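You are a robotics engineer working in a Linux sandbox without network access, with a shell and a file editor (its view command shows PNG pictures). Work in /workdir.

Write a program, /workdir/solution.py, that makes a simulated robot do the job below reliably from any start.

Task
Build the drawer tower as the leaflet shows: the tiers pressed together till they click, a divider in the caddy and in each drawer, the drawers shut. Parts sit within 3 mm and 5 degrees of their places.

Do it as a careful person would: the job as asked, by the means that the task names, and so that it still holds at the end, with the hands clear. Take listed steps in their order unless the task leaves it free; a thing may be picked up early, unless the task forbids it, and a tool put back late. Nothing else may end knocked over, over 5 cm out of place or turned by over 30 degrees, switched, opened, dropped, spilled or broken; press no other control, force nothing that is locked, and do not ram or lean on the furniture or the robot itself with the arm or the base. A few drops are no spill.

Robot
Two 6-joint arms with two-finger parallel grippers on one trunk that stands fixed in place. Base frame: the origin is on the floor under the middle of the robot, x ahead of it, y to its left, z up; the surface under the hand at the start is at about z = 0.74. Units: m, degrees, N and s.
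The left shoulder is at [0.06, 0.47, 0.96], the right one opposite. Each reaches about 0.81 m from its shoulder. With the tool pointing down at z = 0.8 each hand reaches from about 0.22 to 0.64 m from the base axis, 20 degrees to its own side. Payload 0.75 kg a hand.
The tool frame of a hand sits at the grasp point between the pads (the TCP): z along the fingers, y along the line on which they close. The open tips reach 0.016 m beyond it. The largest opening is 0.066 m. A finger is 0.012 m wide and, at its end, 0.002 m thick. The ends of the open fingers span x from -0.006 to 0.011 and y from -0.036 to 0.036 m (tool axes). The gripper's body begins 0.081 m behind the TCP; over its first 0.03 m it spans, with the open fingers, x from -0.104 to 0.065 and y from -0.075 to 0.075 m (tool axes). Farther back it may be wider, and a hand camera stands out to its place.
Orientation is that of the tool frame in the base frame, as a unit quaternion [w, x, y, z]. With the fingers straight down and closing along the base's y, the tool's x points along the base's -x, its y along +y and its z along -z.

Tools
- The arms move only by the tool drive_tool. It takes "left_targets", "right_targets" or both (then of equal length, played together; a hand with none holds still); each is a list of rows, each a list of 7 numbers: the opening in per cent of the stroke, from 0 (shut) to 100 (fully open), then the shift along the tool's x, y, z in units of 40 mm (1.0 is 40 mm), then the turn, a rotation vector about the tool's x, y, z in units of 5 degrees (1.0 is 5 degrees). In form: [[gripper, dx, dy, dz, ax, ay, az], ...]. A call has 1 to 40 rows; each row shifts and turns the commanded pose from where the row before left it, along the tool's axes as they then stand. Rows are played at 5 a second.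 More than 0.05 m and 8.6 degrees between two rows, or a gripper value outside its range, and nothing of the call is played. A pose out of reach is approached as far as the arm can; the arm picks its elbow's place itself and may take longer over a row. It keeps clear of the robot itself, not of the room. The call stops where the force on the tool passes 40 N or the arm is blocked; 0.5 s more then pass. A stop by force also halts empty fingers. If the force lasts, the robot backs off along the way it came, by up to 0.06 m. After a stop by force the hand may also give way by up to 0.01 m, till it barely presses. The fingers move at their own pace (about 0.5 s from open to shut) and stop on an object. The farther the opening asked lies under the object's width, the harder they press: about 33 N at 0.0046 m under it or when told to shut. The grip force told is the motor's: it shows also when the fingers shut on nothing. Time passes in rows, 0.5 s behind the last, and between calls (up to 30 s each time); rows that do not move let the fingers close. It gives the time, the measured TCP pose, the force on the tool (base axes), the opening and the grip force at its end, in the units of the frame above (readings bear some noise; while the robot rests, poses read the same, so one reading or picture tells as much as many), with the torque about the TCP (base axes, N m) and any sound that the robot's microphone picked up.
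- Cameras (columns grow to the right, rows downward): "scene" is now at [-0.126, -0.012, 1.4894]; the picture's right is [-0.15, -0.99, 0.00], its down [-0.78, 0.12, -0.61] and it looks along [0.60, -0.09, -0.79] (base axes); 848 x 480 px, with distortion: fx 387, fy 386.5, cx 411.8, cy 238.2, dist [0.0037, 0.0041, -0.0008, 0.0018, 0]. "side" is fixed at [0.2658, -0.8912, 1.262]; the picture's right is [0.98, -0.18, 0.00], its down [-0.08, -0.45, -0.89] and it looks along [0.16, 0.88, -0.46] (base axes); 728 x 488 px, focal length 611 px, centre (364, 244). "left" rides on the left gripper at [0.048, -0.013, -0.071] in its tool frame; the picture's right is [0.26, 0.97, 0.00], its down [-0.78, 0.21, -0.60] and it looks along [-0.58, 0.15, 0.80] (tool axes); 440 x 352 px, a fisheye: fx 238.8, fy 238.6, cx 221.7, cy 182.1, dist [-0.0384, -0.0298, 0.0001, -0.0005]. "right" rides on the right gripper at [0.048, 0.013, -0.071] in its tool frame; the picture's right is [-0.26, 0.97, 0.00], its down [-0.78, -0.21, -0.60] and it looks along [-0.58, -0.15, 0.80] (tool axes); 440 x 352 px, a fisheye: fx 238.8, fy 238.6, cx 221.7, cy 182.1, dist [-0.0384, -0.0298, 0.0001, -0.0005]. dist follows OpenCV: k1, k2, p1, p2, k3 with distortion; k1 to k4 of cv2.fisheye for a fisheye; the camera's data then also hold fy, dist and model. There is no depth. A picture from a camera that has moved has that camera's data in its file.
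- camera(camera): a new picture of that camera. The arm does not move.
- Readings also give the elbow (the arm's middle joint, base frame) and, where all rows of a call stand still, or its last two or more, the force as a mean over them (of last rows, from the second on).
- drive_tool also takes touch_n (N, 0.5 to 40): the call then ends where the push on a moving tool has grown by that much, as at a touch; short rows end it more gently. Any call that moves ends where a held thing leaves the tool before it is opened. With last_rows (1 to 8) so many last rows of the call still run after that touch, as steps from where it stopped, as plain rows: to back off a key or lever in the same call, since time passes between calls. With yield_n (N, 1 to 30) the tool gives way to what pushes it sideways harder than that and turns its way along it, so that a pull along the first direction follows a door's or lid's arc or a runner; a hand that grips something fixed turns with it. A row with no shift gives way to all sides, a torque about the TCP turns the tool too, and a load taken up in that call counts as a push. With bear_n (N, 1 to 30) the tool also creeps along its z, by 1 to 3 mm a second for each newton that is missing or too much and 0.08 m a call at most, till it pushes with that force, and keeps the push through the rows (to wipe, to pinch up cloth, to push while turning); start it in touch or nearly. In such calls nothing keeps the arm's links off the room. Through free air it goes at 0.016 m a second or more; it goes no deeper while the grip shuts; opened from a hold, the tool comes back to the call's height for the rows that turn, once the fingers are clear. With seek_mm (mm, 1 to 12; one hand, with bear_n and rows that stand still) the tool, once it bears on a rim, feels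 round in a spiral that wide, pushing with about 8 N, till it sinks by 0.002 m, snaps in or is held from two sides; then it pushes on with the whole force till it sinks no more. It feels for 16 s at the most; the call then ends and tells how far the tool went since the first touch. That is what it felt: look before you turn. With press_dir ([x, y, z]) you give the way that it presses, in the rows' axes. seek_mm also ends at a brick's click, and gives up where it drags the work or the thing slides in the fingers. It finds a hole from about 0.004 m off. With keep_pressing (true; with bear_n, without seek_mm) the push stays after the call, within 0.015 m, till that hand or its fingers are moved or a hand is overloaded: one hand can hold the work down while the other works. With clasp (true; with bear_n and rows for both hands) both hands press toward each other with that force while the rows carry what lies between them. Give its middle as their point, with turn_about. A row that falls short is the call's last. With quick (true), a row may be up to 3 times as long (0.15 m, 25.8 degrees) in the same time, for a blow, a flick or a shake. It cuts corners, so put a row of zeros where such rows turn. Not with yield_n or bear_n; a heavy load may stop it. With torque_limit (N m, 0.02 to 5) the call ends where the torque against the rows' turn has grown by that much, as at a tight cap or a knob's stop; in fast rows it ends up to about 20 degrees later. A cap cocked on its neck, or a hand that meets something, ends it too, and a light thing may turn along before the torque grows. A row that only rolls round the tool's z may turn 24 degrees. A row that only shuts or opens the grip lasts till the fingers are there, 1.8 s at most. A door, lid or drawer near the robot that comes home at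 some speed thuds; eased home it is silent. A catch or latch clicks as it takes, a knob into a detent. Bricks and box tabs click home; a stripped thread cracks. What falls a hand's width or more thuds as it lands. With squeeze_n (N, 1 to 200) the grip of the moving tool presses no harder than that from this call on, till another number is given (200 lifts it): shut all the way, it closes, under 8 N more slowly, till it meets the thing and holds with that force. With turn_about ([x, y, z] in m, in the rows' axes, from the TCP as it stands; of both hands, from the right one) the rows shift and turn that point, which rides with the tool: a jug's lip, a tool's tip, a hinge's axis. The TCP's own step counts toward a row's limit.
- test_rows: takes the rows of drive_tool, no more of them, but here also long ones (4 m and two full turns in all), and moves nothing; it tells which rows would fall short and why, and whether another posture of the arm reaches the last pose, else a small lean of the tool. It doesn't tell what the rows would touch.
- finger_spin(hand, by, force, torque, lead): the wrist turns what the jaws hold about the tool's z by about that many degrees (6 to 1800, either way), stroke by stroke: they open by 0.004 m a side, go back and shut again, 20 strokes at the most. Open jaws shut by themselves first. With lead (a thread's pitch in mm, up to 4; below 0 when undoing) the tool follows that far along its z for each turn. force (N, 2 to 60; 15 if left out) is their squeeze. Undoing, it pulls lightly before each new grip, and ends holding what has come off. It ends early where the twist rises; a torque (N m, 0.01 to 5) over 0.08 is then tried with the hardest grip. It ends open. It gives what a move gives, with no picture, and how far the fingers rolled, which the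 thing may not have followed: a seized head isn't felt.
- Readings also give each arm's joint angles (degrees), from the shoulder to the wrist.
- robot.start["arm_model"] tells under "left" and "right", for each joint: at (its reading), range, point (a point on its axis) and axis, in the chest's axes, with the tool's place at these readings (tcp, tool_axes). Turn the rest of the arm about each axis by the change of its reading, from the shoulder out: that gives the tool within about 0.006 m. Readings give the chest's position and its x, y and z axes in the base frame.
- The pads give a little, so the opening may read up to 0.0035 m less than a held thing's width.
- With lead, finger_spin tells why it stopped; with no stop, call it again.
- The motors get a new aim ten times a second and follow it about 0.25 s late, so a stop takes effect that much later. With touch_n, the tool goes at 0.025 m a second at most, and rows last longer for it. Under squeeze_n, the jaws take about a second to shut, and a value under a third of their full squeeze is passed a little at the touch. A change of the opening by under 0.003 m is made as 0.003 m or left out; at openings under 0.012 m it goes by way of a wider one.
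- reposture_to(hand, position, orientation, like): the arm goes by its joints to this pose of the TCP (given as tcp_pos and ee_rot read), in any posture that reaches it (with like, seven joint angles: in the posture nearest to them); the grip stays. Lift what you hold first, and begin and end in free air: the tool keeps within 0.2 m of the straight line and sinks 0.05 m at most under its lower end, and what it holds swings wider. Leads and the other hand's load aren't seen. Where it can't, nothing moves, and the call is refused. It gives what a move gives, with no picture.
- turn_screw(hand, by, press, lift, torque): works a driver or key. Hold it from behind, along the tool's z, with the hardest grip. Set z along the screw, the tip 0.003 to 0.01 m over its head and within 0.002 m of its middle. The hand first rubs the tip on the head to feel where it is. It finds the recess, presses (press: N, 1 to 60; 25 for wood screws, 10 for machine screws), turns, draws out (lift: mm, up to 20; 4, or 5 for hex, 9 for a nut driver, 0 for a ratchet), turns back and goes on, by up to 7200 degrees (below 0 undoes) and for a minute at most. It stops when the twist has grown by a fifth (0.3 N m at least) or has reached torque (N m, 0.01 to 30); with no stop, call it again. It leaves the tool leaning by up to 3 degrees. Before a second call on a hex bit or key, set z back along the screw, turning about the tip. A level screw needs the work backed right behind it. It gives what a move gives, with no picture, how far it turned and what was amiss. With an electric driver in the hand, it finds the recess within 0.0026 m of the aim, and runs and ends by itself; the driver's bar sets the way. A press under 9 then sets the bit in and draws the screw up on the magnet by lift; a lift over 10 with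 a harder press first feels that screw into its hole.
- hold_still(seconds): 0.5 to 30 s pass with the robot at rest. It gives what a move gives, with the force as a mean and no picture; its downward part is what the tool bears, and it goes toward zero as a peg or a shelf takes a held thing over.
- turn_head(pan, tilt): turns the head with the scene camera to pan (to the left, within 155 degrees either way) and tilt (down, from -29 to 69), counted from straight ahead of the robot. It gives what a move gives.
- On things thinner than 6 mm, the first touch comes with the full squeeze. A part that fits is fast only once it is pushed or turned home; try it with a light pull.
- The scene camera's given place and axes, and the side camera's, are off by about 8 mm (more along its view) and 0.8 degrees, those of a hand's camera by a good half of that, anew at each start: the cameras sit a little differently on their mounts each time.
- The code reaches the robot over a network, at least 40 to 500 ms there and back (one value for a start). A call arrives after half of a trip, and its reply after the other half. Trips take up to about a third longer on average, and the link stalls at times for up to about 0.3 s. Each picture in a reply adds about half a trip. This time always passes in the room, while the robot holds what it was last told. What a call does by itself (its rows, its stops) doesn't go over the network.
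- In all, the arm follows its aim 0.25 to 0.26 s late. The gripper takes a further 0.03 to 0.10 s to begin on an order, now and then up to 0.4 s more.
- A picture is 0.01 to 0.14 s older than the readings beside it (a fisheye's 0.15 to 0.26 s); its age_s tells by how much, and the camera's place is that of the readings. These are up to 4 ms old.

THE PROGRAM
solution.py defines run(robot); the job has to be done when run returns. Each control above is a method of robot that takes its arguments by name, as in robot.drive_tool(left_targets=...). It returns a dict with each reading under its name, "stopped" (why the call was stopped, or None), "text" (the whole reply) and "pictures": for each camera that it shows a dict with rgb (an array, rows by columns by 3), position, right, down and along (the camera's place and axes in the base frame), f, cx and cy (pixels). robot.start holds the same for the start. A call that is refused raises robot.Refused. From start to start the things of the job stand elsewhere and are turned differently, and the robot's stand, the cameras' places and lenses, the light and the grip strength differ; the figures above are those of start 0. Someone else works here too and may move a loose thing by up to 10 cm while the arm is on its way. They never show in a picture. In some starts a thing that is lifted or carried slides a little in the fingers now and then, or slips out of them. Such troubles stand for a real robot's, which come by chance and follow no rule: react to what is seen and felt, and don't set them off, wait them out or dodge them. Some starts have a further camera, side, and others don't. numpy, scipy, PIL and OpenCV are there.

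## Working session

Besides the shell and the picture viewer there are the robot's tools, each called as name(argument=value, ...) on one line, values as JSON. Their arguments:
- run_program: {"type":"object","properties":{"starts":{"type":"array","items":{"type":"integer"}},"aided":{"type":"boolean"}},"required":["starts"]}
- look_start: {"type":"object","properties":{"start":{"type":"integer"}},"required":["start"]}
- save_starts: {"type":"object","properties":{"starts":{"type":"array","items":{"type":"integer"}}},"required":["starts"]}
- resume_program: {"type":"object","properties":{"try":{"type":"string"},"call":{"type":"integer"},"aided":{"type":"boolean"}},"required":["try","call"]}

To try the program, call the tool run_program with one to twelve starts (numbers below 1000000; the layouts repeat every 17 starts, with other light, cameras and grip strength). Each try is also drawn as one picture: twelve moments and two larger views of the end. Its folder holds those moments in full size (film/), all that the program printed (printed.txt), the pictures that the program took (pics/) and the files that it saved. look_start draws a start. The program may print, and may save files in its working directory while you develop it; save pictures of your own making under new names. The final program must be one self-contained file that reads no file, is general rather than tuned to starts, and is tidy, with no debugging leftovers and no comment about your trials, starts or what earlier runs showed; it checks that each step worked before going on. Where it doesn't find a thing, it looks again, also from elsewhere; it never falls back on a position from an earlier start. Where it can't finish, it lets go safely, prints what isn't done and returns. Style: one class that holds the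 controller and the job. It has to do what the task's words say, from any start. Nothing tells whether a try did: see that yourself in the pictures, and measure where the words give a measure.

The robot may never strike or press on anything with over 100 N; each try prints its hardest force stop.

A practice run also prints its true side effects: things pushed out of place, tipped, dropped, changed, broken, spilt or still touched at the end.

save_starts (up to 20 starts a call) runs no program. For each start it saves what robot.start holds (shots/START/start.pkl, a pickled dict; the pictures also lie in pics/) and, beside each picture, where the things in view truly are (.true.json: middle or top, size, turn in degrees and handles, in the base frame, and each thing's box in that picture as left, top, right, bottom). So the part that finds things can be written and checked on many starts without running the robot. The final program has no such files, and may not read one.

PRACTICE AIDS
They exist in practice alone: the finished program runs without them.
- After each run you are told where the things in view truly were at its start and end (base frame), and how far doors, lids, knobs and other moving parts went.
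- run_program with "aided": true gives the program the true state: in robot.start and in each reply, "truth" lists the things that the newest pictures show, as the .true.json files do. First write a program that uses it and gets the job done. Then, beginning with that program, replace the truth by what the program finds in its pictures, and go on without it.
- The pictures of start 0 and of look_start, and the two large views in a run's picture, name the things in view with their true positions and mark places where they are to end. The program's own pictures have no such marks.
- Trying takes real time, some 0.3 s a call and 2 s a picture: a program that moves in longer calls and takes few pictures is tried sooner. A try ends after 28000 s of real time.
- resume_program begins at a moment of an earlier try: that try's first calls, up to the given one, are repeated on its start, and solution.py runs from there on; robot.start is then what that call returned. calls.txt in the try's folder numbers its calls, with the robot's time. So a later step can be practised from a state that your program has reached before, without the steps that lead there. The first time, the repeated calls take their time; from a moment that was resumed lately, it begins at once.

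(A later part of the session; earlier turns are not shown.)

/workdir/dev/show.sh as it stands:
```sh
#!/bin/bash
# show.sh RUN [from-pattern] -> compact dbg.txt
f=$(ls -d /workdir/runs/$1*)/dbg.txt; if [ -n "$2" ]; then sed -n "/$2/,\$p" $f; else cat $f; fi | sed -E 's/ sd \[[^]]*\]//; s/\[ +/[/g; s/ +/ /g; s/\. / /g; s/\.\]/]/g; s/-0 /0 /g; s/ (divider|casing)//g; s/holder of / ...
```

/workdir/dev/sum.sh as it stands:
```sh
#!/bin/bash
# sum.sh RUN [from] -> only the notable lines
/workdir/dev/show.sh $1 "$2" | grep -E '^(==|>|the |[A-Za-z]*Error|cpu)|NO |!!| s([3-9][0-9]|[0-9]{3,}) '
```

```bash
cd /workdir; W=130 dev/sum.sh 015
```

```text
== stack ['pink', 'white']: call 155 t 0
> c169 rel [0.9 6.3 72.6 1.2 -1 0.5] off [-0.2 4.2 -0.4]
> c172 rel [1.9 -2.2 68.6 0.4 -0.9 0.6] off [-0.2 0.9 -0.4]
> c176 rel [0 0.8 55.6 1.1 -0.2 -0.1] off [0.2 1.6 -0.4]
>>> at [-0.37 0.56 5.66 0.73 0.16 0.01]
> c179 rel [-1.4 -0.5 47.3 0.3 0.6 0.4] off [-1 0.5 -0.7]
>>> got [-1.43 -0.55 1.27 0.31 0.62 0.43] [1.45 2.08 0.46 1.1 ]
== press ['pink']: call 182 t 292.9
>>> press 5.0 [7.3, 8.7, 16.2] [-0.97 -0.84 -4.34 -0.01 -0.15 -0.47]
>>> press 10.0 [4.0, 5.2, 19.2] [-0.52 -0.82 -4.63 0.19 -0.04 -0.49]
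>>> press 15.0 [3.8, 6.4, 21.9] [-0.52 -0.82 -4.63 0.19 -0.04 -0.49]
 !! 193 ['heard: snap']
>>> press 20.0 [5.1, 8.2, 28.4] [1.35 -1.01 -3.72 0.48 0.38 -0.52]
>>> unloaded [-0.27 -0.04 -3.64 -0.39 0.05 -0.69]
== fit_drawer ['pink']: call 196 t 315.3
 !! 225 ['stopped in row 5 (left hand): the held thing left the tool; the commanded pose is now the measured one']
the left arm stopped: stopped in row 5 (left hand): the held thing left the tool; the commanded pose is now the measured one
RuntimeError: the left arm stopped: stopped in row 5 (left hand): the held thing left the tool; the commanded pose is now the meas
== end: call 225 t 359.6
cpu 4.690595007000001 pics 14
```

```bash
cd /workdir && wc -l dev/src/*.py && cat dev/src/1_geometry.py
```

```text
  241 dev/src/1_geometry.py
  277 dev/src/2_vision.py
  299 dev/src/3_belief.py
  218 dev/src/4_motion.py
  195 dev/src/5_handling.py
  230 dev/src/6_job.py
 1460 total
"""Builds the drawer tower of the leaflet with two soft arms.

The head camera finds the parts and the hand cameras measure them by fitting their edges. A Kalman filter
joins these fits into one picture of the parts, the joints' offsets and the cameras' mounts. One arm brings a
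part to its place while the other watches, and every step is looked at before the next one begins.

Poses are 4 x 4 matrices in metres, and small steps are (shift, rotation vector) in the axes of the thing moved.
"""
import itertools
from types import SimpleNamespace as Record

import cv2
import numpy as np
from scipy.ndimage import grey_dilation
from scipy.spatial.distance import cdist
from scipy.spatial.transform import Rotation
from scipy.special import erf

MM, DEG = 0.001, np.pi / 180
HANDS = ('left', 'right')
OTHER = {'left': 'right', 'right': 'left'}


# ---------------------------------------------------------------- poses

def pose(R=np.eye(3), p=(0, 0, 0)):
    T = np.eye(4)
    T[:3, :3], T[:3, 3] = R, p
    return T


def shift(x=0, y=0, z=0):
    return pose(p=(x, y, z))


def turn(axis, angle):
    """A turn about the x, y or z axis, in radians."""
    i, j = {'x': (1, 2), 'y': (2, 0), 'z': (0, 1)}[axis]
    T = np.eye(4)
    T[i, i] = T[j, j] = np.cos(angle)
    T[j, i], T[i, j] = np.sin(angle), -np.sin(angle)
    return T


def inv(T):
    return pose(T[:3, :3].T, -T[:3, :3].T @ T[:3, 3])


def apply(T, points):
    return np.asarray(points) @ T[:3, :3].T + T[:3, 3]


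def unit(v):
    return v / (np.linalg.norm(v, axis=-1, keepdims=True) + 1e-12)


def nudge(T, step):
    return T @ pose(cv2.Rodrigues(np.array(step[3:], float))[0], step[:3])


def gap(A, B):
    """The step that nudges A onto B."""
    D = inv(A) @ B
    return np.r_[D[:3, 3], Rotation.from_matrix(D[:3, :3]).as_rotvec()]


def adjoint(T):
    """Carries a small step from the axes of T to those in which T is given."""
    R, (x, y, z) = T[:3, :3], T[:3, 3]
    return np.block([[R, np.array([[0, -z, y], [z, 0, -x], [-y, x, 0]]) @ R], [np.zeros((3, 3)), R]])


def spread(mm, degrees):
    """Six amounts for a step, from one or three numbers each for the shift and the turn."""
    return np.r_[np.ones(3) * mm * MM, np.ones(3) * degrees * DEG]


def heading(T):
    return np.arctan2(T[1, 0], T[0, 0])


# ---------------------------------------------------------------- the robot

SHOULDER = {'left': np.array([0.06, 0.47, 0.96]), 'right': np.array([0.06, -0.47, 0.96])}
JOINT_SIGNS = {'left': np.array([-1, 1, 1, -1, 1, -1]), 'right': np.ones(6)}
LINKS = (('z', shift()), ('y', shift(0.06, 0, 0.3) @ turn('y', -np.pi / 2)), ('y', shift(0.3)),
         ('x', shift()), ('y', shift()), ('x', shift(0.1997) @ turn('y', np.pi / 2)))
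LOWEST, HIGHEST = np.array([[-120, -80, 27, -150, 14, -170], [120, 66, 160, 150, 118, 170]]) * DEG
SAG = np.array([0, -0.33, 0.15, 0, -0.12, 0]) * DEG           # a joint's aim less its angle, without friction
SLACK = np.array([0.13, 0.87, 0.42, 0.33, 0.33, 0.27]) * DEG  # how far friction keeps a joint behind its aim
STIFFNESS = np.array([45, 280, 240, 10, 40, 10])              # N m for each radian between aim and angle
OFFSET = np.array([1, 1, 1, 2.2, 2.2, 2.2]) * DEG             # lasting error of a joint's reading
WANDER = np.array([0.2, 0.3, 0.3, 0.35, 0.35, 0.35]) * DEG    # the part of that error that changes with posture
STROKE = 66 * MM
TIP = np.array([4.5, 0, 15]) * MM
DOWN = turn('y', np.pi)


def chain(hand, q):
    """The tool's pose at the joint angles q, and each joint's place and axis."""
    T, places, axes = pose(p=SHOULDER[hand]), [], []
    for angle, (axis, link) in zip(q, LINKS):
        places.append(T[:3, 3])
        axes.append(T[:3, 'xyz'.index(axis)])
        T = T @ turn(axis, angle) @ link
    return T, np.array(places), np.array(axes)


def joints(hand, T):
    """The joint angles that put the tool at T; beyond its reach the arm comes out stretched."""
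    upper, bend = np.hypot(0.3, 0.06), np.arctan2(0.06, 0.3)
    w = (T @ inv(LINKS[5][1]))[:3, 3] - SHOULDER[hand]
    elbow = np.arccos(np.clip((w @ w - upper**2 - 0.3**2) / (2 * upper * 0.3), -1, 1))
    waist = np.arctan2(w[1], w[0])
    lift = np.arctan2(np.hypot(*w[:2]), w[2]) - np.arctan2(0.3 * np.sin(elbow), upper + 0.3 * np.cos(elbow)) - bend
    M = inv(turn('z', waist) @ turn('y', lift + elbow + bend - np.pi / 2)) @ T @ turn('y', -np.pi / 2)
    return np.array([waist, lift, elbow + bend, np.arctan2(M[1, 0], -M[2, 0]),
                     np.arccos(np.clip(M[0, 0], -1, 1)), np.arctan2(M[0, 1], M[0, 2])])


def leeway(q):
    """How far the posture is from the nearest limit of a joint."""
    return np.minimum(q - LOWEST, HIGHEST - q).min()


def finger_edge(back, front, outer):
    """A point on an edge of the finger on the +y side, so many mm back from its tip, with the jaws shut."""
    x = 9.2 + 0.223 * back if front else -0.185 * back
    return np.array([x, outer * min(2.5 + 0.375 * back, 32), 15 - back]) * MM


FINGER = np.array([finger_edge(back, *edge) for back in (*range(0, 48, 6), *range(48, 97, 12))
                   for edge in itertools.product((0, 1), repeat=2)])
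PALM = np.array([(x, y, z, 5) for x in (-25, 0, 25) for y in range(-72, 73, 24) for z in (-84, -110)]
                + [(x, y, -100, 20) for x in (-86, -60, -35) for y in (-15, 15)]
                + [(48, y, z, 18) for y in (-13, 13) for z in (-82, -100)]
                + [(x, 0, z, 40) for x in (-75, -35, 0) for z in (-130, -165)] + [(0, 0, -200, 45)]) * MM


def hand_spheres(opening):
    """Spheres (centre and radius) that stand for a hand, in its tool's axes."""
    finger = np.c_[FINGER + [0, opening / 2, 0], np.zeros(len(FINGER))]
    return np.vstack([finger, finger * [1, -1, 1, 1], PALM])


def arm_spheres(places):
    shoulder, elbow, wrist = places[1:4]
    return np.c_[np.vstack([np.linspace(shoulder, elbow, 6), np.linspace(elbow, wrist, 7)]), np.full(13, 0.05)]


# ---------------------------------------------------------------- the parts

FACES = np.array([[0, 1, 3, 2], [4, 6, 7, 5], [0, 4, 5, 1], [2, 3, 7, 6], [0, 2, 6, 4], [1, 5, 7, 3]])
EDGES = [(*sorted(set(FACES[f]) & set(FACES[g])), f, g) for f in range(6) for g in range(f) if f // 2 != g // 2]


def block(x0, x1, y0, y1, z0, z1, z1_back=None):
    """The corners of a block given in mm; its top may slope up to the back."""
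    corners = np.array(list(itertools.product(sorted((x0, x1)), (y0, y1), (z0, z1))), float)
    if z1_back is not None:
        corners[[3, 7], 2] = z1_back
    return corners * MM


def make_shape(blocks, plain=(), step=3 * MM):
    """A union of blocks with points along its edges; plain blocks hide what is behind them but give no edges."""
    corners = np.array([*blocks, *plain])
    quads = corners[:, FACES]
    normal = unit(np.cross(quads[:, :, 2] - quads[:, :, 0], quads[:, :, 3] - quads[:, :, 1]))
    offset = (normal * quads[:, :, 0]).sum(-1)
    rows = []
    for k, (a, b, f, g) in itertools.product(range(len(blocks)), EDGES):
        length = np.linalg.norm(corners[k, b] - corners[k, a])
        n = int(length / step + 0.3) if length > 1.5 * step else 0
        rows += [(k, a, b, f, g, (i + 0.5) / n) for i in range(n)]
    rows = np.array(rows)
    k, a, b, f, g = rows[:, :5].astype(int).T
    along = corners[k, b] - corners[k, a]
    points, nf, ng = corners[k, a] + along * rows[:, 5:], normal[k, f], normal[k, g]
    past_f, past_g, across = ((np.einsum('kfi,ni->nkf', normal, points + 0.2 * MM * d) < offset + 1e-7).all(2).any(1)
                              for d in (nf - ng, ng - nf, nf + ng))
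    concave = across & (past_f != past_g)
    keep = concave | ~(past_f | past_g | across)
    sides = np.stack([np.where(past_f[:, None], -nf, nf), np.where(past_g[:, None], -ng, ng)], 1)
    return Record(normal=normal, offset=offset, low=corners.min(1), high=corners.max(1), step=step,
                  points=points[keep], along=unit(along)[keep], sides=sides[keep], concave=concave[keep],
                  edge=(k * 64 + a * 8 + b)[keep])


def hides(shape, eye, points):
    """Tells for each point whether the shape stands between it and the eye."""
    rate = ((points - eye) @ shape.normal.reshape(-1, 3).T).reshape(len(points), *shape.offset.shape)
    t = (shape.offset - shape.normal @ eye - 0.05 * MM) / np.where(abs(rate) < 1e-12, 1e-12, rate)
    enter, leave = np.where(rate <= -1e-12, t, 0).max(2), np.where(rate > -1e-12, t, 1).min(2)
    return (enter < np.minimum(leave, 1)).any(1)


def ribs(inside, y, top):
    return [block(s * inside, s * (inside - 4.5), y + a, y + a + 2.4, 2.5, top) for s in (-1, 1) for a in (-4.55, 2.15)]


def make_kind(blocks, extras, colour, walls):
    """A kind of part. Walls are (x, y, height of the rim in mm, heading of the wall in degrees) of good grips."""
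    fine, coarse = make_shape(blocks, extras), make_shape([*blocks, *extras], step=7 * MM)
    low, high = fine.low.min(0), fine.high.max(0)
    return Record(fine=fine, coarse=coarse, low=low, high=high, colour=colour, walls=walls)


# Each part has its origin in the middle of its seat, with -y to its front and z up.
TIER, PLUG, FLOOR, HALF_DEPTH = 46 * MM, 5 * MM, 2.5 * MM, 58 * MM
SEAT = [block(-46, 46, -58, 58, 0, 2.5), block(-42.8, 42.8, -54.8, 54.8, -5, 0)]
CASING = SEAT + [block(-46, -43.5, -58, 58, 2.5, 46), block(43.5, 46, -58, 58, 2.5, 46),
                 block(-43.5, 43.5, 55.5, 58, 2.5, 46), block(-43.5, 43.5, -58, -55, 40, 46)]
CADDY = SEAT + [block(-46, -43.5, -58, 58, 2.5, 36, 62), block(43.5, 46, -58, 58, 2.5, 36, 62),
                block(-43.5, 43.5, 55.5, 58, 2.5, 61.4, 62), block(-43.5, 43.5, -58, -55.5, 2.5, 36, 36.6)]
DRAWER = [block(-42, 42, -58, 53, 0, 2.5), block(-42, -40, -58, 53, 2.5, 34), block(40, 42, -58, 53, 2.5, 34),
          block(-40, 40, 51, 53, 2.5, 34), block(-45, 45, -60.4, -58, 0, 40)]
KNOB = [block(-5.5, 5.5, -76.5, -68, 14.5, 25.5), block(-3, 3, -68, -60.4, 17, 23)]
CASING_WALLS = [(0, 56.75, 46, 0)] + [(x, y, 46, 90) for x in (-44.75, 44.75) for y in (0, -20, 20)]

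# Colours are ranges of (log brightness, log red/green, log blue/green) against the grey of the board.
WHITE = ((0.18, 9), (-0.05, 0.09), (-0.09, 0.05))
KINDS = {
    'white casing': make_kind(CASING, [], WHITE, CASING_WALLS),
    'pink casing': make_kind(CASING, [], ((-0.5, 9), (0.28, 9), (-0.08, 0.2)), CASING_WALLS),
    'teal casing': make_kind(CASING, [], ((-9, 9), (-9, -0.18), (-0.2, 0.2)), CASING_WALLS),
    'caddy': make_kind(CADDY, ribs(43.5, 8, 42.5), WHITE,
                       [(0, 56.75, 62, 0), (0, -56.75, 36, 0)]
                       + [(x, y, 49 + 0.224 * y, 90) for x in (-44.75, 44.75) for y in (-18, 32)]),
    'drawer': make_kind(DRAWER, ribs(40, 1, 30.5) + KNOB, ((0.08, 9), (0.03, 0.17), (-0.26, -0.09)),
                        [(x, -59.2, 40, 0) for x in (-21, 21)] + [(0, 52, 34, 0)]
                        + [(x, y, 34, 90) for x in (-41, 41) for y in (-22, 24)]),
    'shut drawer': make_kind(DRAWER[-1:], DRAWER[:-1] + ribs(40, 1, 30.5) + KNOB, None, []),
    'purple divider': make_kind([block(-38.5, 38.5, -1.5, 1.5, 0, 29)], [], ((-9, 0), (0.08, 9), (0.17, 9)),
                                [(x, 0, 29, 0) for x in (0, -10, 10)]),
    'yellow divider': make_kind([block(-42.5, 42.5, -1.5, 1.5, 0, 46)], [], ((-9, 9), (0, 0.3), (-9, -0.58)),
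                                [(x, 0, 46, 0) for x in (0, -10, 10)]),
    'holder': make_kind([block(-25.5, 25.5, -9.5, 9.5, 2, 12)], [block(-44, 44, -3, 3, 0, 1.9)], None, []),
}
BOARD = np.array([0.37, 0.165])
BOARD_TOP, BOARD_THICKNESS = 0.753, 13 * MM
```

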